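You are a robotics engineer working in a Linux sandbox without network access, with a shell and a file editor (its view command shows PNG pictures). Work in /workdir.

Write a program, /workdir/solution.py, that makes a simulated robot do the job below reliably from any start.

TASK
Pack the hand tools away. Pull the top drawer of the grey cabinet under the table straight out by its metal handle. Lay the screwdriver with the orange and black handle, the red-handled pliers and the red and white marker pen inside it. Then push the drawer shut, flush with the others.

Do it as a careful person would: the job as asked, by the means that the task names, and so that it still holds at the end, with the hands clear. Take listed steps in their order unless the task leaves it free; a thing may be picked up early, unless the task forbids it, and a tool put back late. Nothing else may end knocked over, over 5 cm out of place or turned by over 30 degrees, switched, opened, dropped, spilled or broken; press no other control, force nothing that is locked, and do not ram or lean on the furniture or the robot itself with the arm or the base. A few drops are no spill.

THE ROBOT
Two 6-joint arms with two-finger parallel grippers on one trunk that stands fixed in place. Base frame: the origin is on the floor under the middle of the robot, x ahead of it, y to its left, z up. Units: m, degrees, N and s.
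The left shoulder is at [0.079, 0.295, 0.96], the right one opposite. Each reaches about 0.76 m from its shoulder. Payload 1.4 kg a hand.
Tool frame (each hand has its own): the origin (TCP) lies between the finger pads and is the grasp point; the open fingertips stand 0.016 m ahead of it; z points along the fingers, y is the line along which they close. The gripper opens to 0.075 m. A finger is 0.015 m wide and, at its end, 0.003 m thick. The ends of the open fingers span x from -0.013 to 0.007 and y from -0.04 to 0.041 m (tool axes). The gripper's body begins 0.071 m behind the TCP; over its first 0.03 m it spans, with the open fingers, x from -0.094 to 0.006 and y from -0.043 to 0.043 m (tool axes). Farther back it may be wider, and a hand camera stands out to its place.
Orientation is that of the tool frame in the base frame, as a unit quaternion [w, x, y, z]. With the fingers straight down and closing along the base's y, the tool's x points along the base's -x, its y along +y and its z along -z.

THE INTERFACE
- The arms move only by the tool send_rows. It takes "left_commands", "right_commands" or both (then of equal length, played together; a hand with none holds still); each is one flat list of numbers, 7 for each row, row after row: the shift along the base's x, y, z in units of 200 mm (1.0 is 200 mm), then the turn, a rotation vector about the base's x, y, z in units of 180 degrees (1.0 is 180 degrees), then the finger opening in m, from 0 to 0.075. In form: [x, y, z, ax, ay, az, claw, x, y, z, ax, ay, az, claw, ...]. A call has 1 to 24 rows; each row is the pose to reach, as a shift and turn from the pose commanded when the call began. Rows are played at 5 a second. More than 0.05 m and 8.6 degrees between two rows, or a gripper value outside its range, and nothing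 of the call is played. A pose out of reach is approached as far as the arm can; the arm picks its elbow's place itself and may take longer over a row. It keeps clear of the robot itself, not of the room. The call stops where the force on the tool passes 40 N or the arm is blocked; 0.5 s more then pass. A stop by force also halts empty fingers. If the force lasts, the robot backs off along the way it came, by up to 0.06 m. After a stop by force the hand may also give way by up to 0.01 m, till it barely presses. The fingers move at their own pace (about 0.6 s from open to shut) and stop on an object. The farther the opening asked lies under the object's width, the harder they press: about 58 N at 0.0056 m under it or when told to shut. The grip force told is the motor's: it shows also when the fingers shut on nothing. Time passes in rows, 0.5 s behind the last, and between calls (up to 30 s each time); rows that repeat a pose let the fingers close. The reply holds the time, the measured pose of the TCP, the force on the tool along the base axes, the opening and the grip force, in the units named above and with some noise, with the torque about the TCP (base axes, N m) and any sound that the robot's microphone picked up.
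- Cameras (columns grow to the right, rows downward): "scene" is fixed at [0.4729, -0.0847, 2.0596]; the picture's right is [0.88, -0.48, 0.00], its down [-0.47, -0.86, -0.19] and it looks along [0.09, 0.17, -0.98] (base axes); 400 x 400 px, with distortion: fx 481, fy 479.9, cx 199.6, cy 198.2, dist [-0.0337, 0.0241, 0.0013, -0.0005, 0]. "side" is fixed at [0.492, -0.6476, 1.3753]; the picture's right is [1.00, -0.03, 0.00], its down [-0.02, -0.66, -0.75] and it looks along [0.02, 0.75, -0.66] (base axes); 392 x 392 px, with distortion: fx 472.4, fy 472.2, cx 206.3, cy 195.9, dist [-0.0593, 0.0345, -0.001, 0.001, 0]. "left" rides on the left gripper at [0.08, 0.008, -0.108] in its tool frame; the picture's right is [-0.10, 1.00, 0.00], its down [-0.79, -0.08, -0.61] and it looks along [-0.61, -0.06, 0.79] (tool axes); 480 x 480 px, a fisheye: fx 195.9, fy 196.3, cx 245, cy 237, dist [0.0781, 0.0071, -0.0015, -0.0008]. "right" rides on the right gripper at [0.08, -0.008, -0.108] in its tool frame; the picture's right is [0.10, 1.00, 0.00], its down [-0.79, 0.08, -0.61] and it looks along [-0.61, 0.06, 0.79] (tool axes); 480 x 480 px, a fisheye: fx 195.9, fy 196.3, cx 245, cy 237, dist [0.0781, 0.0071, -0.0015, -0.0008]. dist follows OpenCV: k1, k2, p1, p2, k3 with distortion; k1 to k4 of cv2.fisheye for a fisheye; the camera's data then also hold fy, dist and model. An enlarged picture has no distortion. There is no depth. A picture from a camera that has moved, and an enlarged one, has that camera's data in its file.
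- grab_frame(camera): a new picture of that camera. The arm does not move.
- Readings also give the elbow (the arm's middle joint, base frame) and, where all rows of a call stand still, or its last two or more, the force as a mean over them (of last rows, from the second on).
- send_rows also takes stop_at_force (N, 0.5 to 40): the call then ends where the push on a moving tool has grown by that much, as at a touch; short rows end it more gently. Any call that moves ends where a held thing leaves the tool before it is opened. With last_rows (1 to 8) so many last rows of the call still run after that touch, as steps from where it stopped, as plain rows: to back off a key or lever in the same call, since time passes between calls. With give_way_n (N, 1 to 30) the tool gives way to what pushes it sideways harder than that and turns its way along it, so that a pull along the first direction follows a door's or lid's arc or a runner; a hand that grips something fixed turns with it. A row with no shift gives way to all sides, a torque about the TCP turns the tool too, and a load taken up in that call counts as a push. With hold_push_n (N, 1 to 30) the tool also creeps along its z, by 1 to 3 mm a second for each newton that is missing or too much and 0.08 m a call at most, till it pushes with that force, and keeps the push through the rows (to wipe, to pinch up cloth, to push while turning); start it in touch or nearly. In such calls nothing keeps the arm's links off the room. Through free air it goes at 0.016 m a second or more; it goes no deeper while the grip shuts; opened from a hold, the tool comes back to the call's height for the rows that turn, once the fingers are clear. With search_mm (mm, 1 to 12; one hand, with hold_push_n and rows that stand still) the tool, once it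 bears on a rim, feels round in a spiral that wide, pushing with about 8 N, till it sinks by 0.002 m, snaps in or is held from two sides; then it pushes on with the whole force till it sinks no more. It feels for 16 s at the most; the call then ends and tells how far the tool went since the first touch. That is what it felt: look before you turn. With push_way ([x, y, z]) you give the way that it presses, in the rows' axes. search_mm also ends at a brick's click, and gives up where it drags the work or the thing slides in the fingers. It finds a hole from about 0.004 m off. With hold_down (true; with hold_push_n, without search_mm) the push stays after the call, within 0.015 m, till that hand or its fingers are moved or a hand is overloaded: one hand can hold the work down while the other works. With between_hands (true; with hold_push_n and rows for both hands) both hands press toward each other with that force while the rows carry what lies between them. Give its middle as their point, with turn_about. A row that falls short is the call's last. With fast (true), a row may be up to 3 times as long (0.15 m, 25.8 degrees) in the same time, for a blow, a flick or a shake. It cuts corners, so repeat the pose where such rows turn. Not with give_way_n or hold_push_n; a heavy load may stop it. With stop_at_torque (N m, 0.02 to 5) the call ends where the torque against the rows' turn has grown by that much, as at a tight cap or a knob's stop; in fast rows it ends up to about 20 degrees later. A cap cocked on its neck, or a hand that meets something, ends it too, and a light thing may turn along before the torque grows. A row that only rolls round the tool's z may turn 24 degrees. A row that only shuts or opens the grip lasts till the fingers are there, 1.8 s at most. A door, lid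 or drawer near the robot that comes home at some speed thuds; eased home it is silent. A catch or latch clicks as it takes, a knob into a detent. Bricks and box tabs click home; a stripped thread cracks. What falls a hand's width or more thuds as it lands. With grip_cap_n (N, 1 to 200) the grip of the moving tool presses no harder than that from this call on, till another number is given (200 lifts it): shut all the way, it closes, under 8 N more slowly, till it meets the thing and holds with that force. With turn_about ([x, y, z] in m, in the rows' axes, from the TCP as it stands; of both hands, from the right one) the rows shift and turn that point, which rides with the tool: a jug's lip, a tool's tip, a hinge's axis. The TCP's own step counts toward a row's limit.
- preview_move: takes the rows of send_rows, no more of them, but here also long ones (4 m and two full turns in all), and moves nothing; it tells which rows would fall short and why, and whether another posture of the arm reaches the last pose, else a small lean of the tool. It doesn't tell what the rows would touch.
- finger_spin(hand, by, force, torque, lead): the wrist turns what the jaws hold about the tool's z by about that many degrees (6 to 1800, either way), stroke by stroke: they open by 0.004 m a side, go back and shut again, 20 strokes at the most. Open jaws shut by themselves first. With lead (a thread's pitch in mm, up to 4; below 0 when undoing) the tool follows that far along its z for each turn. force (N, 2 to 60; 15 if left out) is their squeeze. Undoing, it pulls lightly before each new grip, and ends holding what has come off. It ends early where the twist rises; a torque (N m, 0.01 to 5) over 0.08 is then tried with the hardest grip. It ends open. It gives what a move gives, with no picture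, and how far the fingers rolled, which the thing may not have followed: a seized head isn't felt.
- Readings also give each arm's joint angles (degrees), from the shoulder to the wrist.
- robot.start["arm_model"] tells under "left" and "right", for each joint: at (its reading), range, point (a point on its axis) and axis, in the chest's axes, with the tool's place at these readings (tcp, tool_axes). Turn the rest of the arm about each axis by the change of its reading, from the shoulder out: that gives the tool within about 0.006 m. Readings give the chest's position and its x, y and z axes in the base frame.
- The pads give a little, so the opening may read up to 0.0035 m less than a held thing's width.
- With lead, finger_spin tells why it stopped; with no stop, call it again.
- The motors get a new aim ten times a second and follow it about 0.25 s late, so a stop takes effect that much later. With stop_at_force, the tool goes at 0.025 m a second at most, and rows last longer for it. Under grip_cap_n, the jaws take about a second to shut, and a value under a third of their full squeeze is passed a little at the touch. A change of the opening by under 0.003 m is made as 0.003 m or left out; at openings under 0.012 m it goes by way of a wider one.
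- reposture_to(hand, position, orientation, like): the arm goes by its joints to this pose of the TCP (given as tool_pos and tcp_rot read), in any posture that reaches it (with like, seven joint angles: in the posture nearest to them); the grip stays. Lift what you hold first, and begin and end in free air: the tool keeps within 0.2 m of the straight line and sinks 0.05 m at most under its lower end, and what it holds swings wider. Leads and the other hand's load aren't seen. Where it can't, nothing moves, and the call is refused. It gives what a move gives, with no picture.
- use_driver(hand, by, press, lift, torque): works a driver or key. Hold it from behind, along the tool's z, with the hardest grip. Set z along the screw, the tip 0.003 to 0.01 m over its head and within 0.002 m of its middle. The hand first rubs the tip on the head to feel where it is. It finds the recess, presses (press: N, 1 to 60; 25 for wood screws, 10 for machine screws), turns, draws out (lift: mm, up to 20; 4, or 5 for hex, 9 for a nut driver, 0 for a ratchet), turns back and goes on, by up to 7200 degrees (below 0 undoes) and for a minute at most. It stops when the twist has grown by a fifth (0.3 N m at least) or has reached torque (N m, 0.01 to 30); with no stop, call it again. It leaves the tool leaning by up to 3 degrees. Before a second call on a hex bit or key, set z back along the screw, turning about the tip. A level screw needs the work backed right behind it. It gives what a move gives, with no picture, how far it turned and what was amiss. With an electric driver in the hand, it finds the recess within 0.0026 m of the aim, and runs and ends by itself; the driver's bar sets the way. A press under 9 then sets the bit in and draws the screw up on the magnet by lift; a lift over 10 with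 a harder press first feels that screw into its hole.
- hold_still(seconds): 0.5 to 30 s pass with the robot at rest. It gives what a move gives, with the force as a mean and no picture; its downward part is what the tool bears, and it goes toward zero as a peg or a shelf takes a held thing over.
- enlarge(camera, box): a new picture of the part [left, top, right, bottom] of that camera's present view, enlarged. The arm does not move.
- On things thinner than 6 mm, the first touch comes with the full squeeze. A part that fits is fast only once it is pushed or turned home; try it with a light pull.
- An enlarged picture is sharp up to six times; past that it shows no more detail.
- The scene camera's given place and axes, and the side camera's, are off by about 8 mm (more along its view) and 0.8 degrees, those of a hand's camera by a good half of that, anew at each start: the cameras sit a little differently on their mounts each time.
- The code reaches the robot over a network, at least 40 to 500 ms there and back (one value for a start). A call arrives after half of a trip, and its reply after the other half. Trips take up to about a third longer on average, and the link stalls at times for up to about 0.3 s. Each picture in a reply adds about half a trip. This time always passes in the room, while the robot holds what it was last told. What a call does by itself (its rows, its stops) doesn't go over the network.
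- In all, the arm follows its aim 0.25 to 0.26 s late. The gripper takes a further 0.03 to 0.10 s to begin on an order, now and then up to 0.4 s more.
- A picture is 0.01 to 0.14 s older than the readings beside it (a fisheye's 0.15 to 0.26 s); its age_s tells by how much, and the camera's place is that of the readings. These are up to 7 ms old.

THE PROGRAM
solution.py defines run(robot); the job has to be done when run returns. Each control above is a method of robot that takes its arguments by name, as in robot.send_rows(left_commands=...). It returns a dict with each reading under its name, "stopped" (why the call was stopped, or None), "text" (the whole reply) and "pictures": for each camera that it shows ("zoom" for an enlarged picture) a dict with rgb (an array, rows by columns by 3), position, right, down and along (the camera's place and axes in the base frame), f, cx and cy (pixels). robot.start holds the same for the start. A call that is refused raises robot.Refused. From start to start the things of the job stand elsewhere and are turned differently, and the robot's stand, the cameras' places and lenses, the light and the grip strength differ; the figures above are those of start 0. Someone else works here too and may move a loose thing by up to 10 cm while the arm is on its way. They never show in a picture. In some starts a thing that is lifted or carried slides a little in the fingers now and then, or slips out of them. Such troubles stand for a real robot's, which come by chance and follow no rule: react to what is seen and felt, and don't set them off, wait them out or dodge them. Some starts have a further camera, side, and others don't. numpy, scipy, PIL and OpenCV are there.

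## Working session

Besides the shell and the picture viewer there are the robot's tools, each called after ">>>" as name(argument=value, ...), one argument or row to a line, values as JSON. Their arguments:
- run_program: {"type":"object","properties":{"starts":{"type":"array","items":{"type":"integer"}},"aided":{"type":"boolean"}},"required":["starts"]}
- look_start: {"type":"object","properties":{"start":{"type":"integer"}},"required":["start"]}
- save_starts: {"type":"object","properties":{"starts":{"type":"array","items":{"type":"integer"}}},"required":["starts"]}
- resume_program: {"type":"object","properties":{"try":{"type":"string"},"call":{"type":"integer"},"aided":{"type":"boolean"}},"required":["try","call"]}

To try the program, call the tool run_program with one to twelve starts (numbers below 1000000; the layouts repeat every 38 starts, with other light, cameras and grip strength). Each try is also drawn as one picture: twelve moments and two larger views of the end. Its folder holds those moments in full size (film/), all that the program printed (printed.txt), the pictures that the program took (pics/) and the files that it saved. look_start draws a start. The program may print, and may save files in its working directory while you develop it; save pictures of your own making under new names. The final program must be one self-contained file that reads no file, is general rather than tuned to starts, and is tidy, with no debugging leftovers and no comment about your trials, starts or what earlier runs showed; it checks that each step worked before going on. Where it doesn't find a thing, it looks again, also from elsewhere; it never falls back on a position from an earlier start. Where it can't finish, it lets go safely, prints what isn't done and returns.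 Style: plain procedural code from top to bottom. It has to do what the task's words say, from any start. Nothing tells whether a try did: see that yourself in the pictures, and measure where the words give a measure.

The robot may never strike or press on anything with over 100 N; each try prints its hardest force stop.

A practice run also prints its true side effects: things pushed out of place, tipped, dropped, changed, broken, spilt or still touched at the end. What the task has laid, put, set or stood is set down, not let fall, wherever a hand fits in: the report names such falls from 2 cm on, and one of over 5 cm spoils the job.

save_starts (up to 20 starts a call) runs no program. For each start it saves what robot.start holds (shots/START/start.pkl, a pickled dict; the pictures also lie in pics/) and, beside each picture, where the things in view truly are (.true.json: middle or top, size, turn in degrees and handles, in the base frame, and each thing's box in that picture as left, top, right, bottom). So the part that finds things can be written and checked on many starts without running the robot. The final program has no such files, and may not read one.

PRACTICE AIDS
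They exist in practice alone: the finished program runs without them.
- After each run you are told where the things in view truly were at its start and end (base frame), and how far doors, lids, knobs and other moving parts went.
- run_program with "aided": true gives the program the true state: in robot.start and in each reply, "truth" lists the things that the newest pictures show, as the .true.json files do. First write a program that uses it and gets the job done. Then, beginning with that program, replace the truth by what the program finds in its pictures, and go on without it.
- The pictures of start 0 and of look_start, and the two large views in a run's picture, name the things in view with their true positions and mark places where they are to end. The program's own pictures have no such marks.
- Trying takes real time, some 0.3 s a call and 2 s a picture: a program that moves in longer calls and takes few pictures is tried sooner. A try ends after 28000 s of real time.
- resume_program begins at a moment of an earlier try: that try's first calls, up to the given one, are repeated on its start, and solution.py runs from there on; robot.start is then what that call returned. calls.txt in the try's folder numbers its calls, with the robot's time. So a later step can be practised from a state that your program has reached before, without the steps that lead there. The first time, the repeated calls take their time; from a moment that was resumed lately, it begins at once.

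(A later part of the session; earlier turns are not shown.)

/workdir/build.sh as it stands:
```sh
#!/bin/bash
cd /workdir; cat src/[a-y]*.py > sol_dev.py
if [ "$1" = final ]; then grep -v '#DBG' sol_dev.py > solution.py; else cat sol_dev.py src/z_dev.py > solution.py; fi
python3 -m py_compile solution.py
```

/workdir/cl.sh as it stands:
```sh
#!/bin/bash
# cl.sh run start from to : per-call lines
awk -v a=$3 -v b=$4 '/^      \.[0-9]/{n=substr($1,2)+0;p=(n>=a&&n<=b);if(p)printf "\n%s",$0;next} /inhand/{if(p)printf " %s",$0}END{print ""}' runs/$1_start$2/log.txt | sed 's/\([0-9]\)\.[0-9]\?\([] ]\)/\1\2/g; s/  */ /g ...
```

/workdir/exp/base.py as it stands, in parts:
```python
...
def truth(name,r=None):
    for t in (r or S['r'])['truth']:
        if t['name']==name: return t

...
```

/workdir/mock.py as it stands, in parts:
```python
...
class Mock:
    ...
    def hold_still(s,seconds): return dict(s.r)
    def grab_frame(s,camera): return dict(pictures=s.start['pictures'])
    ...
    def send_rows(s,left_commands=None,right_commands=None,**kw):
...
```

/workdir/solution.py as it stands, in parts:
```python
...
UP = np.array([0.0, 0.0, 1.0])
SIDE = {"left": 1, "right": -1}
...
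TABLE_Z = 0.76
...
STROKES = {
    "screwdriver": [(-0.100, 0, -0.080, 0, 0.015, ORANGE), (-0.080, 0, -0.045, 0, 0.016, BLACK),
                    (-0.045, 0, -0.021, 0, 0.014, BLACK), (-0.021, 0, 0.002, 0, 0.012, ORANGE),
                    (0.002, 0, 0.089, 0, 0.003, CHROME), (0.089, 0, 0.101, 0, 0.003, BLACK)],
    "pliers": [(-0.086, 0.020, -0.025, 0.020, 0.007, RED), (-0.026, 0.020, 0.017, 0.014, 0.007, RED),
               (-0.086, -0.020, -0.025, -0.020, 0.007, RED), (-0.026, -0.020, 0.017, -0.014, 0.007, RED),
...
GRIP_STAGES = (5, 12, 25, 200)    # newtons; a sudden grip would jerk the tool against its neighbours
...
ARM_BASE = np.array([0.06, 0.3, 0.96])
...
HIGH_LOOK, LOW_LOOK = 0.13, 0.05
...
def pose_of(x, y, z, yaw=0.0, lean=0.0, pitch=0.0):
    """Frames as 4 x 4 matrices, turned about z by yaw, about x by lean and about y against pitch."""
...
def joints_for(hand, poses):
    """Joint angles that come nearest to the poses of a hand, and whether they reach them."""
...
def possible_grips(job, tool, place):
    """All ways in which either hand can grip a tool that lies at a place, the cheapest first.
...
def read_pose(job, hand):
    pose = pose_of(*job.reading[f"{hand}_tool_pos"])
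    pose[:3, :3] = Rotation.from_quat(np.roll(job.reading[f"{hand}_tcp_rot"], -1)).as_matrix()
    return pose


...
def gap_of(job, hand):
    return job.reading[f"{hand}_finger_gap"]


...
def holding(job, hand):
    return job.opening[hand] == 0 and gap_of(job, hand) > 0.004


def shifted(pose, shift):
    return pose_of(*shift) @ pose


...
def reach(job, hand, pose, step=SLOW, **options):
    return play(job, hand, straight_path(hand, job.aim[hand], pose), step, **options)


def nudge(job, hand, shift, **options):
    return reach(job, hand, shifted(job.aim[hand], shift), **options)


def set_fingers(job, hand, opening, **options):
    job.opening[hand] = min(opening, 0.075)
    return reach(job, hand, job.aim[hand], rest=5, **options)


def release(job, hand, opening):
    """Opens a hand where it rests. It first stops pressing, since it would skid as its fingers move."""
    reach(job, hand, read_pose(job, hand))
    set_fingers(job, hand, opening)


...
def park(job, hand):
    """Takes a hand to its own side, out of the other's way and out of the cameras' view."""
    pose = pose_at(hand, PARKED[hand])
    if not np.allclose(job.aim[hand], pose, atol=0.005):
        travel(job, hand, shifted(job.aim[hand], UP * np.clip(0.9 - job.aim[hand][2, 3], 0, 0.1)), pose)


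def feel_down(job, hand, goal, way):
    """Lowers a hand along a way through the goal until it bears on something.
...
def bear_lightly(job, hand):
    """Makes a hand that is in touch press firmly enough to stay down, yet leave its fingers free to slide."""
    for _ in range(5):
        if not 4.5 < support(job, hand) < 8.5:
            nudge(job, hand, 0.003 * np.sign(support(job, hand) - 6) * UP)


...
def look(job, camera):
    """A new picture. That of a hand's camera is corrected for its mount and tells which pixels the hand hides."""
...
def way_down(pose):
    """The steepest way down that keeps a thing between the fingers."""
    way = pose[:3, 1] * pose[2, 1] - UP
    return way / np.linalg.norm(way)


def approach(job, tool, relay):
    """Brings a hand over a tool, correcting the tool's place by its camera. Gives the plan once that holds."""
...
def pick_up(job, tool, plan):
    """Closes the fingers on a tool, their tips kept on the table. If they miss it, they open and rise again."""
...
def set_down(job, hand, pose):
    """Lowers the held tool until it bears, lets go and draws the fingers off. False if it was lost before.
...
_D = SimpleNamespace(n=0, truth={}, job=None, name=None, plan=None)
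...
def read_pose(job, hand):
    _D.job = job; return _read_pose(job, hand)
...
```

```bash
cd /workdir && ./cl.sh 046 406 165 193; grep -n "find_mount" runs/046_start406/log.txt | tail -12; cat src/c_arm.py
```

```text
 .165 l24 [633 252 916] lag [-4 1 3] rot [-0 0 0] F [1 0 0] gap 0.0746 0 [1 50 52 45 69 -39]
 .166 l7 [634 39 906] lag [-1 3 3] rot [0 -0 0] F [-13 5 -2] gap 0.0746 0 [21 58 44 37 64 -48]
 .169 l3 [666 30 829] lag [-1 1 7] rot [-0 -0 0] F [-7 3 1] gap 0.0746 0 [23 64 54 15 75 -55]
 .172 l6 [666 29 829] lag [-1 1 7] rot [-0 -0 0] F [-0 -0 1] gap 0.0546 0 [23 64 54 15 75 -55]
 .173 l2 [680 29 808] lag [-2 -1 4] rot [-0 -0 0] F [-5 2 1] gap 0.0546 0 [23 70 46 17 75 -56]
 .174 l1 [681 33 804] lag [-2 -0 5] rot [0 -0 0] F [-9 3 0] gap 0.0546 0 [22 71 46 16 75 -56]
 .175 l1 [686 31 800] lag [-0 -1 6] rot [-0 -0 0] F [-12 3 2] gap 0.0546 0 [22 73 43 17 75 -56]
 .176 l1 [685 33 794] lag [-2 -2 5] rot [0 -0 0] F [-15 4 2] gap 0.0546 0 [22 74 43 17 75 -56]
 .177 l1 [691 33 792] lag [-0 -2 8] rot [-0 -0 0] F [-16 6 2] gap 0.0546 0 [22 75 40 17 75 -56]
 .178 l1 [694 33 792] lag [2 -3 13] rot [-0 -1 -0] F [6 -3 0] gap 0.0549 0 [22 76 39 18 74 -56]
 .179 l1 [694 34 791] lag [2 -3 17] rot [-0 -1 0] F [-11 3 3] gap 0.0546 0 [22 76 38 18 74 -56]
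 .182 l1 [694 33 791] lag [2 -3 20] rot [-0 -1 -0] F [-16 6 6] gap 0.0546 0 [22 76 38 18 74 -56]
 .183 l1 [697 33 789] lag [3 -4 21] rot [-0 -1 -0] F [-9 3 4] gap 0.0437 0 [22 78 36 18 74 -56]
 .184 l1 [699 32 786] lag [4 -5 20] rot [-1 -1 -0] F [-11 5 5] gap 0.0328 0 [22 79 35 18 74 -56]
 .185 l1 [705 33 786] lag [9 -5 23] rot [-0 -2 -0] F [-7 2 2] gap 0.0218 0 [22 80 33 18 74 -57]
 .186 l1 [706 34 784] lag [10 -4 24] rot [-0 -3 0] F [-7 3 3] gap 0.0216 0 [22 81 33 17 74 -57]
 .187 l1 [706 34 783] lag [10 -4 26] rot [-0 -3 0] F [-8 3 4] gap 0.0216 0 [22 81 33 17 74 -57]
 .188 l6 [706 33 783] lag [10 -5 26] rot [-1 -3 -0] F [-7 3 3] gap 0.0164 3 [22 81 32 18 74 -57] ih [-15 3 2] 3 169
 .189 l6 [707 33 783] lag [11 -5 26] rot [-1 -3 0] F [-1 0 3] gap 0.0161 9 [22 81 32 17 74 -57] ih [-15 3 2] 3 169
 .190 l6 [708 33 783] lag [11 -5 26] rot [-1 -3 0] F [1 -1 3] gap 0.0156 25 [22 81 32 17 74 -57] ih [-15 3 2] 3 169
 .191 l6 [707 32 783] lag [11 -5 26] rot [-1 -3 0] F [1 0 3] gap 0.0156 54 [22 81 32 17 74 -57] ih [-16 3 2] 3 169
 .192 l7 [681 36 852] lag [-3 2 -19] rot [0 1 -0] F [-0 0 -3] gap 0.0156 55 [22 70 35 30 74 -56] ih [-16 3 0] 3 173
 .193 l20 [420 144 859] lag [0 0 3] rot [-0 -0 -0] F [-7 7 -0] gap 0.0156 54 [36 52 65 85 135 78] ih [-8 4 1] 4 171
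170:122 find_mount ((-0.002 0.002 0.000) 0.640) 
182:133 find_mount ((-0.001 0.002 -0.001) 0.672) 
205:147 find_mount ((0.014 0.011 -0.013) 0.176) 
229:161 find_mount ((-0.002 0.002 0.000) 0.434) 
238:168 find_mount ((-0.011 -0.005 0.010) 0.695) 
242:171 find_mount ((-0.011 -0.005 0.009) 0.694) 
253:181 find_mount ((-0.010 -0.005 0.009) 0.657) 
303:210 find_mount ((-0.010 -0.004 0.011) 0.671) 
307:213 find_mount ((-0.009 -0.004 0.008) 0.695) 
319:224 find_mount ((-0.009 -0.004 0.009) 0.680) 
342:238 find_mount ((-0.005 -0.004 0.004) 0.141) 
376:258 find_mount ((-0.002 0.002 0.002) 0.432) 


# ---------------------------------------------------------------- the arms' geometry

def joints_for(hand, poses):
    """Joint angles that come nearest to the poses of a hand, and whether they reach them."""
    x, y, z = np.moveaxis(poses[..., :3, :3], -1, 0)
    wrist = poses[..., :3, 3] - poses[..., :3, :3] @ WRIST_TO_TCP - ARM_BASE * [1, SIDE[hand], 1]
    swing = np.arctan2(wrist[..., 1], wrist[..., 0])
    cos, sin = np.cos(swing), np.sin(swing)
    dip = np.pi - np.arctan2(z[..., 0] * cos + z[..., 1] * sin, -z[..., 2])
    out = np.hypot(wrist[..., 0], wrist[..., 1]) - SHOULDER_OUT - WRIST * np.sin(dip)
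    up = wrist[..., 2] - WRIST * np.cos(dip)
    chord, lower = np.clip(np.hypot(out, up), 0.05, LONGEST_CHORD), np.hypot(FOREARM, ELBOW_OFFSET)
    shoulder = np.arctan2(out, up) - np.arccos((UPPER_ARM ** 2 + chord ** 2 - lower ** 2) / (2 * UPPER_ARM * chord))
    elbow = np.arccos((chord ** 2 - UPPER_ARM ** 2 - lower ** 2) / (2 * UPPER_ARM * lower))
    elbow = elbow + np.arctan2(ELBOW_OFFSET, FOREARM)
    normal = np.stack([-np.cos(dip) * cos, -np.cos(dip) * sin, np.sin(dip)], -1)
    yaw = np.arcsin(np.clip(z[..., 1] * cos - z[..., 0] * sin, -1, 1))
    roll = np.arctan2((y * normal).sum(-1), -(x * normal).sum(-1))
    joints = np.degrees(np.stack([swing, shoulder, elbow, dip - shoulder - elbow, yaw, roll], -1))
    allowed = np.clip(joints, LOWEST, HIGHEST)
    return allowed, (allowed == joints).all(-1) & (chord == np.hypot(out, up))


def arm_at(hand, joints):
    """The hand's poses at these joint angles, and the middles of balls along the arm."""
    swing, shoulder, elbow, pitch, yaw, roll = np.moveaxis(np.radians(joints), -1, 0)[..., None]
    out = np.cos(swing) * [1, 0, 0] + np.sin(swing) * [0, 1, 0]
    sideways = np.cross(UP, out)

    def way(dip):
        return out * np.sin(dip) + UP * np.cos(dip)

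    bend = ARM_BASE * [1, SIDE[hand], 1] + SHOULDER_OUT * out + UPPER_ARM * way(shoulder)
    knuckle = bend + ELBOW_OFFSET * way(shoulder + elbow - np.pi / 2)
    cuff = knuckle + FOREARM * way(shoulder + elbow)
    ahead, normal = way(shoulder + elbow + pitch), way(shoulder + elbow + pitch - np.pi / 2)
    wrist, beside = cuff + WRIST * ahead, sideways * np.cos(yaw) - ahead * np.sin(yaw)
    poses = np.tile(np.eye(4), out.shape[:-1] + (1, 1))
    poses[..., :3, 0] = beside * np.sin(roll) - normal * np.cos(roll)
    poses[..., :3, 1] = beside * np.cos(roll) + normal * np.sin(roll)
    poses[..., :3, 2] = ahead * np.cos(yaw) + sideways * np.sin(yaw)
    poses[..., :3, 3] = wrist + poses[..., :3, :3] @ WRIST_TO_TCP
    forearm = [start + share * (cuff - start) for start in (bend, knuckle) for share in (0, 0.35, 0.6, 0.8)]
    return poses, np.stack(forearm + [cuff, wrist + 0.062 * normal], -2)


def pose_at(hand, joints):
    return arm_at(hand, joints)[0]


def finger_balls(opening, side):
    return (FINGER_BALLS + [0, opening / 2, 0, 0]) * [1, side, 1, 1]


def tool_balls(name):
    """A tool's shape as balls in its own frame, whose origin lies on the surface under it."""
    balls = []
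    for x0, y0, x1, y1, half, _ in STROKES[name]:
        inset = min(half, (x1 - x0) / 2)
        for x, y in np.linspace((x0 + inset, y0), (x1 - inset, y1), 1 + int((x1 - x0) / 0.03)):
            balls.append((x, y, HALF_HEIGHT[name], half))
    return np.array(balls)


def load_balls(name):
    """The room that a held tool may take up, since it never sits quite where it was meant to."""
    balls = tool_balls(name)
    ends = [balls[side * balls[:, 0] == (side * balls[:, 0]).max()] + [side * 0.02, 0, 0, 0] for side in (-1, 1)]
    return np.vstack([balls, *ends])


def furniture_boxes(pulled):
    """The table, the cabinet and its drawer as boxes (low corner, high corner) in the cabinet's frame."""
    front, wall = pulled - HANDLE_OUT, DRAWER_HALF + 0.01
    return np.array([[(-2, -2, TABLE_Z - 0.03), (TABLE_LIP, 2, TABLE_Z)],
                     [(-2, -wall, 0), (front, wall, DRAWER_FLOOR_Z)],
                     [(-2, -2, FRONT_TOP_Z), (-HANDLE_OUT, 2, TABLE_Z - 0.03)],
                     [(-2, DRAWER_HALF, 0), (front, wall, DRAWER_WALL_Z)],
                     [(-2, -wall, 0), (front, -DRAWER_HALF, DRAWER_WALL_Z)],
                     [(front - FRONT_THICK, -FRONT_HALF, 0), (front, FRONT_HALF, FRONT_TOP_Z)],
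                     [(-2, -wall, 0), (front - FRONT_THICK - DRAWER_DEEP, wall, DRAWER_WALL_Z)]])


def box_distance(points, boxes):
    """Distance of points to the nearest box; below zero inside one."""
    nearest, coordinates = np.inf, np.moveaxis(points, -1, 0).reshape(3, -1)
    for low, high in boxes[..., None]:
        outside = np.maximum(low - coordinates, coordinates - high)
        nearest = np.minimum(nearest, np.sqrt((np.maximum(outside, 0) ** 2).sum(0)) + np.minimum(outside.max(0), 0))
    return nearest.reshape(points.shape[:-1])


def body_balls(hand, joints, opening, load=()):
    """Middles and radii of the balls of an arm, its hand and the hand's load."""
    poses, arm = arm_at(hand, joints)
    own = np.vstack([finger_balls(opening, 1), finger_balls(opening, -1), BODY_BALLS, *load])
    return np.concatenate([moved(poses, own[:, :3]), arm], -2), np.r_[own[:, 3], np.full(arm.shape[-2], 0.034)]


def in_cabinet(job, points):
    """Points of the base frame, expressed in the cabinet's frame."""
    return (points - job.cabinet[:3, 3]) @ job.cabinet[:3, :3]


def clearance(job, middles, radii):
    """Free room between each ball and the furniture or the robot's trunk."""
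    furniture = box_distance(in_cabinet(job, middles), furniture_boxes(job.pulled))
    return np.minimum(furniture, box_distance(middles, ROBOT_BOXES)) - radii


def crowding(room, wished):
    """A cost that grows as the room around the balls falls short of the wished room."""
    return (np.maximum(1 - room / wished, 0) ** 2).sum(-1)
```

```bash
cd /workdir && ls exp | head -40; cat > exp/leanpick.py <<'EOF'

# ---- experiment: closing on a leaning grip
def _L(*a):
    with open('exp.txt', 'a') as f: print(*a, file=f)
def _marker(job):
    t = _D.truth['marker pen']; return np.array(t['centre']), t.get('yaw')
def _close(job, plan, pose, method):
    hand = plan.hand
    way, rise, spare = way_down(pose), pose[2, 1], (plan.opening - plan.width) / 2
    if method == 'staged':
        for opening in np.linspace(plan.opening, plan.width + 0.004, 4)[1:]:
            bear_lightly(job, hand)
            job.opening[hand] = opening
            nudge(job, hand, way * spare * abs(rise) / 3)
    elif method == 'quick':
        bear_lightly(job, hand)
        job.opening[hand] = plan.width + 0.004
        nudge(job, hand, way * spare * abs(rise))
    elif method == 'cap':
        bear_lightly(job, hand)
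        job.opening[hand] = plan.width + 0.002
        nudge(job, hand, way * spare * abs(rise), grip_cap_n=12, rest=4)
    elif method == 'rows':
        bear_lightly(job, hand)
        n = 4
        rows = [[*(way * spare * abs(rise) * min(1, (i + 2) / n) / 0.2), 0, 0, 0, g] for i, g in enumerate(np.linspace(plan.opening, plan.width + 0.003, n + 1)[1:])]
        job.reading = job.robot.send_rows(**{hand + '_commands': np.ravel(rows).tolist()})
        job.aim[hand] = shifted(job.aim[hand], way * spare * abs(rise)); job.opening[hand] = plan.width + 0.003
    bear_lightly(job, hand)
    for force in GRIP_STAGES:
        set_fingers(job, hand, 0.0, grip_cap_n=force)
    return abs(gap_of(job, hand) - plan.width) < 0.01
_plan_transfer = plan_transfer
_FORCE = [None]
def plan_transfer(job, tool, relay, former=None):
    grips = [g for g in possible_grips(job, tool, tool.place) if g.hand == 'left']
    if _FORCE[0]:
        out = tool.place[:3, 3] - ARM_BASE
        def ok(g):
            p = tool.place @ g.hold
            return abs(g.traits[3]) == _FORCE[0][0] and g.traits[4] == _FORCE[0][1] and np.sign(p[2, 1]) * (p[:2, 1] @ out[:2]) > 0
        grips = [g for g in grips if ok(g)]
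    else:
        grips = [g for g in grips if joints_for('left', _HOME[0] @ g.hold)[1]]
    if not grips: return None
    grips[0].goal = _HOME[0]
    return grips[0]
_HOME = [None]
def _put_back(job, tool, plan):
    reach(job, plan.hand, shifted(job.aim[plan.hand], 0.07 * UP))
    reach(job, plan.hand, shifted(_HOME[0] @ plan.hold, 0.05 * UP))
    held = holding(job, plan.hand)
    if held: set_down(job, plan.hand, _HOME[0] @ plan.hold)
    return held
def _tool(job):
    look(job, 'scene')
    c, yaw = _marker(job)
    return SimpleNamespace(name='marker', place=pose_of(c[0], c[1], TABLE_Z, yaw), splay=0, score=1)
def _exp(robot):
    job = SimpleNamespace(robot=robot, reading=robot.start, cabinet=_D.truth['H'],
                          pulled=0.0, packed={}, setbacks={name: [] for name in STROKES}, table_things=np.array([[5., 5, 5]]),
                          opening=dict.fromkeys(SIDE, 0.075), mount=dict.fromkeys(SIDE, (np.zeros(3), 0.42)))
    job.aim = {hand: read_pose(job, hand) for hand in SIDE}
    for hand in SIDE: park(job, hand)
    _HOME[0] = shifted(_tool(job).place, _SHIFT)
    for lean, pitch, off, method in _TRIALS:
        tool = _tool(job)
        if np.linalg.norm(tool.place[:3, 3] - _HOME[0][:3, 3]) > 0.035:
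            _FORCE[0] = None
            plan = approach(job, tool, False)
            if plan and pick_up(job, tool, plan): _put_back(job, tool, plan)
            tool = _tool(job)
        _FORCE[0] = (lean, pitch)
        try: plan = approach(job, tool, False)
        except RuntimeError as e: _L(e); continue
        job.setbacks['marker'].clear()
        if plan is None: _L('no plan'); continue
        hand, pose = plan.hand, tool.place @ plan.hold
        way, rise = way_down(pose), pose[2, 1]
        set_fingers(job, hand, plan.opening)
        c0 = _marker(job)[0]; n0 = _D.n
        outward = np.sign(rise) * pose[:3, 1] * [1, 1, 0]; outward /= np.linalg.norm(outward)
        h = feel_down(job, hand, pose @ pose_of(0, off * np.sign(rise), 0), way)
        c1 = _marker(job)[0]
        got = _close(job, plan, pose, method); gap = gap_of(job, hand)
        c2 = _marker(job)[0]
        if got: got = _put_back(job, tool, plan) or 'lost'
        else:
            release(job, hand, plan.opening); reach(job, hand, shifted(pose, -LOW_LOOK * way))
        _L(n0, lean, pitch, f'rise {abs(rise):.2f}', 'off', off, method, f'h {h:.3f} desc {(c1 - c0) @ outward * 1000:.0f} close {(c2 - c1) @ outward * 1000:.0f} gap {gap}', got)
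_run = _exp
_SHIFT = (-0.05, 0.03, 0)
_TRIALS = [(30, 40, off, m) for off in (0.004, 0.0, 0.009, -0.005, 0.014) for m in ('quick', 'rows', 'cap', 'staged')]
EOF
./build.sh && cat exp/leanpick.py >> solution.py && python3 -m py_compile solution.py
```

```text
base.py
e1.py
e2.py
e3.py
e4.py
e5.py
g1.py
```

>>> run_program(
  starts=[406],
  aided=true,
)

```text
start 406: the program ran to its end; ended at 1155 s after 821 calls; force stops 8, the hardest at 40 N; side effects: none; picture: runs/047_start406/film.png
truly, at the start (base frame, m): top drawer middle [0.621, 0.097, 0.537], slid to 0.0 (shut 0.0, open 0.315); cross screwdriver middle [0.469, 0.233, 0.775], turned -167.0 degrees; pliers middle [0.748, 0.436, 0.768], turned -41.0 degrees; marker pen middle [0.692, 0.022, 0.769], turned -71.0 degrees; parts brush middle [0.594, 0.368, 0.768], turned -37.0 degrees; scorched armature middle [0.436, 0.552, 0.768], turned -53.0 degrees; rear wheelset middle [0.49, 0.554, 0.769], turned -70.0 degrees; split tyre middle [0.417, 0.58, 0.767], turned -45.0 degrees; parts tray middle [0.456, 0.569, 0.767], turned -45.0 degrees; sponge middle [0.735, 0.255, 0.776]; motor armature middle [0.465, 0.59, 0.768], turned -25.0 degrees
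truly, at the end (base frame, m): top drawer middle [0.621, 0.097, 0.537], slid to 0.0 (shut 0.0, open 0.315); cross screwdriver middle [0.469, 0.233, 0.775], turned -167.0 degrees; pliers middle [0.748, 0.436, 0.768], turned -41.0 degrees; marker pen middle [0.641, 0.071, 0.768], turned -67.0 degrees; sponge middle [0.735, 0.255, 0.776]; bench scale tare button middle [0.904, 0.109, 0.779], slid to -0.0 (shut 0.0, open 0.002); parts brush middle [0.594, 0.368, 0.768], turned -37.0 degrees; bench scale middle [0.919, 0.184, 0.769], turned -45.0 degrees; second drawer middle [0.621, 0.097, 0.441], slid to 0.0 (shut 0.0, open 0.315)
truly, parts that move: top drawer slides from 0 (shut) to 315 (open) mm: 0 at the start, 0 to 0 on the way, 0 at the end; parts box lid turns from 0 (shut) to 172 (open) degrees: 6.8 at the start, 6.8 to 6.8 on the way, 6.8 at the end; bench scale tare button slides from 0 (shut) to 2 (open) mm: -0 at the start, -0 to -0 on the way, -0 at the end; cleaner start button slides from 0 (shut) to 3 (open) mm: -0 at the start, -0 to -0 on the way, -0 at the end; armature tester button slides from 0 (shut) to 3 (open) mm: -0 at the start, -0 to -0 on the way, -0 at the end; second drawer slides from 0 (shut) to 315 (open) mm: 0 at the start, 0 to 0 on the way, 0 at the end; third drawer slides from 0 (shut) to 315 (open) mm: 0 at the start, 0 to 0 on the way, 0 at the end
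```

```bash
cd /workdir && cat runs/047_start406/exp.txt; grep '^!!' runs/047_start406/log.txt | cut -c1-150
```

```text
47 30 40 rise 0.50 off 0.004 quick h 0.011 desc 0 close 19 gap 0.0153 True
81 30 40 rise 0.50 off 0.004 rows h 0.011 desc 0 close 15 gap 0.0153 True
114 30 40 rise 0.50 off 0.004 cap h 0.011 desc 0 close 17 gap 0.0153 True
147 30 40 rise 0.50 off 0.004 staged h 0.011 desc 0 close 15 gap 0.0153 True
183 30 40 rise 0.50 off 0.0 quick h 0.013 desc 0 close 12 gap 0.0151 True
215 30 40 rise 0.50 off 0.0 rows h 0.013 desc 0 close 11 gap 0.0153 True
247 30 40 rise 0.50 off 0.0 cap h 0.013 desc 0 close 15 gap 0.0151 True
280 30 40 rise 0.50 off 0.0 staged h 0.013 desc 0 close 17 gap 0.0153 True
322 30 40 rise 0.50 off 0.009 quick h 0.009 desc 0 close 18 gap 0.0153 True
355 30 40 rise 0.50 off 0.009 rows h 0.009 desc 0 close 21 gap 0.0153 True
390 30 40 rise 0.50 off 0.009 cap h 0.009 desc 0 close 19 gap 0.0151 True
427 30 40 rise 0.50 off 0.009 staged h 0.009 desc 0 close 23 gap 0.0153 True
469 30 40 rise 0.50 off -0.005 quick h 0.015 desc 0 close 31 gap 0.0 False
538 30 40 rise 0.50 off -0.005 rows h 0.015 desc 0 close 6 gap 0.0153 True
571 30 40 rise 0.50 off -0.005 cap h 0.016 desc 0 close 5 gap 0.0153 lost
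640 30 40 rise 0.50 off -0.005 staged h 0.016 desc 0 close 10 gap 0.0156 True
682 30 40 rise 0.50 off 0.014 quick h 0.006 desc 0 close 25 gap 0.0153 True
717 30 40 rise 0.50 off 0.014 rows h 0.006 desc 1 close 26 gap 0.0153 True
752 30 40 rise 0.50 off 0.014 cap h 0.006 desc 0 close 26 gap 0.0153 True
786 30 40 rise 0.50 off 0.014 staged h 0.007 desc 0 close 29 gap 0.0156 True
!! 23 <module>/run/_exp/pick_up/nudge/reach stopped in row 1 (left hand): the force on the tool passed its limit a
!! 289 _run_code/<module>/run/_exp/_close/nudge/reach stopped in row 1 (left hand): the force on the tool passed its limit a
!! 398 _run_code/<module>/run/_exp/_close/nudge/reach stopped in row 2 (left hand): the force on the tool passed its limit a
!! 439 _run_code/<module>/run/_exp/_close/nudge/reach stopped in row 1 (left hand): the force on the tool passed its limit a
!! 477 _run_code/<module>/run/_exp/_close/nudge/reach stopped in row 1 (left hand): the force on the tool passed its limit a
!! 484 _run_code/<module>/run/_exp/_close/set_fingers/reach stopped in row 3 (left hand): the held thing left the tool; the comman
!! 579 _run_code/<module>/run/_exp/_close/nudge/reach stopped in row 2 (left hand): the force on the tool passed its limit a
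!! 589 _run_module_as_main/_run_code/<module>/run/_exp/_put_back/reach stopped in row 6 (left hand): the held thing left the tool; the comman
!! 649 _run_code/<module>/run/_exp/_close/nudge/reach stopped in row 1 (left hand): the force on the tool passed its limit a
!! 797 _run_code/<module>/run/_exp/_close/nudge/reach stopped in row 1 (left hand): the force on the tool passed its limit a
```

```bash
cd /workdir && ./cl.sh 047 406 286 298; ./cl.sh 047 406 474 485;  ./cl.sh 047 406 576 589; ./cl.sh 047 406 53 61
```

```text
 .286 l1 [639 66 791] lag [1 -1 16] rot [-0 -0 0] F [-10 2 5] gap 0.0549 0 [22 58 76 -1 76 -54]
 .287 l1 [641 65 791] lag [3 -2 21] rot [-0 -0 -0] F [-0 0 2] gap 0.0549 0 [22 58 76 -2 76 -54]
 .288 l1 [641 64 790] lag [3 -3 23] rot [-1 -1 -0] F [-7 2 7] gap 0.0551 0 [22 58 76 -2 76 -54]
 .289 l1 [643 64 789] lag [3 -3 25] rot [-1 -1 -0] F [0 -0 0] gap 0.0439 0 [21 59 75 -2 76 -54]
 .290 l1 [643 64 789] lag [0 -0 2] rot [0 -0 0] F [-0 0 2] gap 0.0439 0 [21 59 75 -2 76 -54]
 .291 l1 [644 64 789] lag [0 -0 5] rot [-0 -0 -0] F [-2 0 2] gap 0.0439 0 [21 59 75 -3 76 -54]
 .292 l1 [644 64 789] lag [1 -0 8] rot [-0 -0 -0] F [-4 1 2] gap 0.0439 0 [21 59 75 -3 76 -54]
 .293 l1 [645 64 789] lag [2 -0 11] rot [-0 -0 -0] F [-3 2 2] gap 0.0439 0 [21 59 75 -3 76 -54]
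 .294 l1 [645 63 789] lag [2 -1 14] rot [-0 -0 -0] F [-8 3 6] gap 0.0439 0 [22 59 75 -4 76 -54]
 .295 l1 [646 63 786] lag [2 -1 14] rot [-0 -0 -0] F [-6 2 4] gap 0.033 0 [21 60 75 -4 76 -54]
 .296 l1 [648 63 783] lag [2 -2 14] rot [-0 -1 -0] F [-7 2 3] gap 0.0218 0 [21 60 75 -4 76 -54]
 .297 l1 [650 62 784] lag [4 -3 17] rot [-0 -1 -0] F [-2 0 3] gap 0.0218 0 [21 60 74 -5 76 -54]
 .298 l1 [652 61 783] lag [6 -3 19] rot [-0 -1 -0] F [-7 2 5] gap 0.0218 0 [21 61 74 -6 76 -54]

 .474 l1 [635 64 791] lag [0 -1 14] rot [-0 -0 0] F [-11 4 7] gap 0.0551 0 [22 57 78 -3 79 -52]
 .475 l1 [636 63 791] lag [2 -2 18] rot [-0 -0 0] F [-10 3 3] gap 0.0551 0 [22 57 77 -3 79 -52]
 .476 l1 [639 62 790] lag [4 -3 23] rot [-1 -1 0] F [-8 3 8] gap 0.0551 0 [22 58 77 -4 78 -52]
 .477 l1 [641 62 789] lag [3 -5 29] rot [-0 -1 0] F [3 -1 -0] gap 0.04 0 [22 58 77 -5 79 -52]
 .478 l1 [641 62 788] lag [-0 0 2] rot [-0 0 -0] F [2 -1 0] gap 0.0221 0 [22 58 77 -4 79 -52]
 .479 l1 [641 62 788] lag [-0 0 5] rot [-0 -0 -0] F [1 0 1] gap 0.0221 0 [22 58 77 -5 79 -52]
 .480 l1 [642 61 788] lag [0 -0 8] rot [-0 -0 -0] F [-0 -0 1] gap 0.0221 0 [22 58 77 -5 79 -52]
 .481 l1 [643 62 787] lag [1 0 9] rot [-0 -0 0] F [-5 2 4] gap 0.0221 0 [22 59 77 -5 79 -52]
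 .482 l6 [644 61 788] lag [3 -0 11] rot [-0 -1 0] F [-0 -0 2] gap 0.0146 8 [22 59 77 -6 79 -52]
 .483 l6 [645 61 788] lag [3 -0 11] rot [-0 -1 0] F [-0 0 2] gap 0.0146 7 [22 59 77 -6 79 -52]
 .484 l6 [644 60 787] lag [2 -1 10] rot [-0 -0 0] F [3 -1 0] gap 0 42 [22 59 77 -6 79 -52]
 .485 l6 [645 61 788] lag [0 0 1] rot [0 -0 0] F [-0 0 0] gap 0 42 [22 59 77 -6 79 -52]

 .576 l1 [631 62 791] lag [-1 -2 14] rot [-0 -0 0] F [-13 4 7] gap 0.0551 0 [22 56 79 -3 77 -53]
 .577 l1 [633 62 791] lag [1 -2 19] rot [-0 -1 -0] F [-6 2 6] gap 0.0549 0 [22 57 79 -4 77 -53]
 .578 l1 [635 60 791] lag [3 -3 24] rot [-1 -1 -0] F [-8 2 6] gap 0.0549 0 [22 57 78 -4 77 -53]
 .579 l5 [639 60 791] lag [2 -6 31] rot [-1 -1 -0] F [2 -0 -0] gap 0.0489 0 [22 58 77 -4 77 -53]
 .580 l1 [639 60 790] lag [0 0 2] rot [0 -0 0] F [-7 2 2] gap 0.032 0 [22 58 77 -5 77 -53]
 .581 l1 [639 60 789] lag [-0 0 4] rot [0 -0 -0] F [-6 1 2] gap 0.0203 0 [22 58 78 -5 77 -53]
 .582 l1 [638 60 788] lag [-0 0 5] rot [0 -0 -0] F [-6 2 2] gap 0.0203 0 [22 58 78 -5 77 -53]
 .583 l1 [640 60 786] lag [0 0 7] rot [-0 -0 -0] F [2 -2 0] gap 0.0203 0 [22 58 78 -6 77 -53]
 .584 l1 [639 60 783] lag [0 0 7] rot [0 -0 -0] F [-6 2 2] gap 0.02 0 [22 59 78 -6 77 -53]
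 .585 l6 [640 60 784] lag [1 -0 8] rot [-0 -0 0] F [-2 0 3] gap 0.0161 5 [22 59 78 -6 77 -53]
 .586 l6 [640 60 784] lag [1 -0 8] rot [0 -0 -0] F [-1 0 1] gap 0.0159 10 [22 59 78 -6 77 -53]
 .587 l6 [640 59 784] lag [1 -0 8] rot [0 -0 -0] F [-1 0 2] gap 0.0156 25 [22 59 78 -6 77 -53]
 .588 l6 [640 59 784] lag [1 -0 8] rot [-0 -0 -0] F [-1 0 2] gap 0.0153 54 [22 59 78 -6 77 -53]
 .589 l6 [634 62 831] lag [-4 2 -15] rot [0 1 0] F [-0 0 -0] gap 0 42 [22 52 76 3 77 -53]

 .53 l1 [698 62 791] lag [1 -1 14] rot [-0 -0 0] F [-10 2 3] gap 0.0551 0 [18 75 40 19 69 -62]
 .54 l1 [699 62 791] lag [1 -1 17] rot [-0 -0 0] F [-13 3 4] gap 0.0551 0 [18 75 40 19 69 -62]
 .55 l1 [704 62 783] lag [2 -3 17] rot [-0 -1 -0] F [-9 3 3] gap 0.0221 0 [18 78 37 19 68 -62]
 .56 l1 [705 62 783] lag [3 -3 20] rot [-0 -1 -0] F [-14 4 5] gap 0.0221 0 [18 78 36 19 68 -62]
 .57 l6 [707 61 782] lag [5 -4 19] rot [-0 -1 -0] F [-5 2 3] gap 0.0169 4 [18 79 34 20 68 -62]
 .58 l6 [711 60 782] lag [9 -4 20] rot [-1 -2 -0] F [6 -2 1] gap 0.0161 10 [18 79 36 17 68 -62]
 .59 l6 [711 60 782] lag [8 -4 20] rot [-1 -2 -0] F [-5 1 1] gap 0.0159 26 [18 79 36 18 68 -62]
 .60 l6 [711 60 783] lag [9 -5 20] rot [-1 -3 -0] F [6 -2 1] gap 0.0153 55 [18 79 36 17 68 -62]
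 .61 l6 [695 66 816] lag [-5 0 -16] rot [0 1 -0] F [1 -0 -2] gap 0.0153 54 [18 74 36 27 68 -62]
```

```bash
cd /workdir && cat > solution.py <<'EOF'
def run(robot):
    s = robot.start
    print(s['stopped'], s['left_tool_pos'], s['left_finger_gap'], s['left_force'], s['left_joint angles'], s['left_tcp_rot'])
    r = robot.grab_frame(camera='left')
    print([(t['centre'], t.get('yaw')) for t in r.get('truth', []) if t['name'] == 'marker pen'])
    r = robot.hold_still(seconds=3); r = robot.grab_frame(camera='left')
    print([(t['centre'], t.get('yaw')) for t in r.get('truth', []) if t['name'] == 'marker pen'])
EOF
grep -h '^!!.*force on the tool' -B2 runs/03[0-9]_*/log.txt | grep -A1 '^      \.[0-9]' | awk '/^!!/{print substr($0,1,75), j} /^      \.[0-9]/{j=$0; sub(/.*gap/,"gap",j)}' | sed 's/  */ /g; s/[a-z_<>]*\/[a-z_<>]*\/[a-z_<>]*\///' | head -40
```

```text
!! 104 nudge/reach stopped in row 1 (left hand): the gap 0.026 0.0 [ -8 81 31 21 68 -62]
!! 95 nudge/reach stopped in row 1 (left hand): the f gap 0.0328 0.1 [-16 82 32 15 118 74]
!! 104 nudge/reach stopped in row 1 (left hand): the gap 0.0187 0.0 [-16 83 33 11 118 74]
!! 204 nudge/reach stopped in row 2 (right hand): gap 0.0 44.6 [ 22 102 64 -43 62 79]
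!! 213 nudge/reach stopped in row 2 (right hand): gap 0.0 44.7 [ 22 101 65 -42 67 79]
!! 103 nudge/reach stopped in row 1 (left hand): the gap 0.0259 0.1 [ -8 81 33 19 68 -62]
!! 137 nudge/reach stopped in row 1 (left hand): the gap 0.0326 0.1 [ -6 75 42 24 111 98]
!! 145 nudge/reach stopped in row 1 (left hand): the gap 0.0189 0.1 [ -6 77 40 24 111 97]
!! 86 nudge/reach stopped in row 1 (left hand): the f gap 0.057 0.2 [ 14 34 110 8 109 59]
!! 95 nudge/reach stopped in row 1 (left hand): the f gap 0.026 0.1 [-16 72 47 13 81 -72]
```

>>> resume_program(
  try="045_start406",
  call=184,
  aided=true,
)

```text
start 406: the program ran to its end; ended at 392 s after 3 calls; force stops 0; side effects: marker is still touched; picture: runs/048_start406/film.png
truly, at the start (base frame, m): top drawer middle [0.621, 0.097, 0.537], slid to 0.0 (shut 0.0, open 0.315); cross screwdriver middle [0.469, 0.233, 0.775], turned -167.0 degrees; pliers middle [0.748, 0.436, 0.768], turned -41.0 degrees; marker pen middle [0.692, 0.022, 0.769], turned -71.0 degrees; parts brush middle [0.594, 0.368, 0.768], turned -37.0 degrees; scorched armature middle [0.436, 0.552, 0.768], turned -53.0 degrees; rear wheelset middle [0.49, 0.554, 0.769], turned -70.0 degrees; split tyre middle [0.417, 0.58, 0.767], turned -45.0 degrees; parts tray middle [0.456, 0.569, 0.767], turned -45.0 degrees; sponge middle [0.735, 0.255, 0.776]; motor armature middle [0.465, 0.59, 0.768], turned -25.0 degrees
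truly, at the end (base frame, m): top drawer middle [0.414, -0.109, 0.537], slid to 0.2923 (shut 0.0, open 0.315); cross screwdriver middle [0.435, -0.02, 0.531], turned 59.0 degrees; top drawer inside top [0.466, -0.057, 0.516], turned -45.0 degrees; pliers middle [0.497, -0.09, 0.523], turned 48.0 degrees; marker pen middle [0.693, 0.022, 0.769], turned -72.0 degrees; bench scale tare button middle [0.904, 0.109, 0.779], slid to -0.0 (shut 0.0, open 0.002); sponge middle [0.735, 0.255, 0.776]; bench scale middle [0.919, 0.184, 0.769], turned -45.0 degrees; parts brush middle [0.594, 0.368, 0.768], turned -37.0 degrees; second drawer middle [0.621, 0.097, 0.441], slid to 0.0 (shut 0.0, open 0.315); hex key middle [0.388, -0.135, 0.518], turned -35.0 degrees
truly, parts that move: top drawer slides from 0 (shut) to 315 (open) mm: 0 at the start, 0 to 303.3 on the way, 292.3 at the end; parts box lid turns from 0 (shut) to 172 (open) degrees: 6.8 at the start, 6.8 to 6.8 on the way, 6.8 at the end; second drawer slides from 0 (shut) to 315 (open) mm: 0 at the start, 0 to 0 on the way, 0 at the end; third drawer slides from 0 (shut) to 315 (open) mm: 0 at the start, 0 to 0 on the way, 0 at the end; fourth drawer slides from 0 (shut) to 315 (open) mm: 0 at the start, 0 to 0 on the way, 0 at the end; armature tester button slides from 0 (shut) to 3 (open) mm: -0 at the start, -0 to -0 on the way, -0 at the end; cleaner start button slides from 0 (shut) to 3 (open) mm: -0 at the start, -0 to -0 on the way, -0 at the end; bench scale tare button slides from 0 (shut) to 2 (open) mm: -0 at the start, -0 to -0 on the way, -0 at the end
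None [0.6965, 0.0337, 0.7893] 0.0439 [-11.0, 3.3, 4.3] [21.8, 76.9, 0.0, 38.2, 16.7, 74.0, -56.2] [0.424, 0.613, 0.666, -0.002]
[([0.693, 0.022, 0.769], -72.0)]
[([0.693, 0.022, 0.769], -72.0)]
```

>>> resume_program(
  try="045_start406",
  call=186,
  aided=true,
)

```text
start 406: the program ran to its end; ended at 394 s after 3 calls; force stops 0; side effects: marker is still touched; picture: runs/049_start406/film.png
truly, at the start (base frame, m): top drawer middle [0.621, 0.097, 0.537], slid to 0.0 (shut 0.0, open 0.315); cross screwdriver middle [0.469, 0.233, 0.775], turned -167.0 degrees; pliers middle [0.748, 0.436, 0.768], turned -41.0 degrees; marker pen middle [0.692, 0.022, 0.769], turned -71.0 degrees; parts brush middle [0.594, 0.368, 0.768], turned -37.0 degrees; scorched armature middle [0.436, 0.552, 0.768], turned -53.0 degrees; rear wheelset middle [0.49, 0.554, 0.769], turned -70.0 degrees; split tyre middle [0.417, 0.58, 0.767], turned -45.0 degrees; parts tray middle [0.456, 0.569, 0.767], turned -45.0 degrees; sponge middle [0.735, 0.255, 0.776]; motor armature middle [0.465, 0.59, 0.768], turned -25.0 degrees
truly, at the end (base frame, m): top drawer middle [0.414, -0.109, 0.537], slid to 0.2923 (shut 0.0, open 0.315); cross screwdriver middle [0.435, -0.02, 0.531], turned 59.0 degrees; top drawer inside top [0.466, -0.057, 0.516], turned -45.0 degrees; pliers middle [0.497, -0.09, 0.523], turned 48.0 degrees; marker pen middle [0.729, 0.033, 0.768], turned -73.0 degrees; bench scale tare button middle [0.904, 0.109, 0.779], slid to -0.0 (shut 0.0, open 0.002); sponge middle [0.735, 0.255, 0.776]; bench scale middle [0.919, 0.184, 0.769], turned -45.0 degrees; second drawer middle [0.621, 0.097, 0.441], slid to 0.0 (shut 0.0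, open 0.315); parts brush middle [0.594, 0.368, 0.768], turned -37.0 degrees; hex key middle [0.388, -0.135, 0.518], turned -35.0 degrees; third drawer middle [0.621, 0.097, 0.345], slid to 0.0 (shut 0.0, open 0.315)
truly, parts that move: top drawer slides from 0 (shut) to 315 (open) mm: 0 at the start, 0 to 292.3 on the way, 292.3 at the end; bench scale tare button slides from 0 (shut) to 2 (open) mm: -0 at the start, -0 to -0 on the way, -0 at the end; second drawer slides from 0 (shut) to 315 (open) mm: 0 at the start, 0 to 0 on the way, 0 at the end; third drawer slides from 0 (shut) to 315 (open) mm: 0 at the start, 0 to 0 on the way, 0 at the end
None [0.6996, 0.0326, 0.7841] 0.0221 [-11.0, 3.1, 4.1] [21.8, 79.1, 0.0, 34.9, 17.6, 73.8, -56.4] [0.425, 0.614, 0.665, -0.002]
[([0.729, 0.033, 0.768], -73.0)]
[([0.729, 0.033, 0.768], -73.0)]
```

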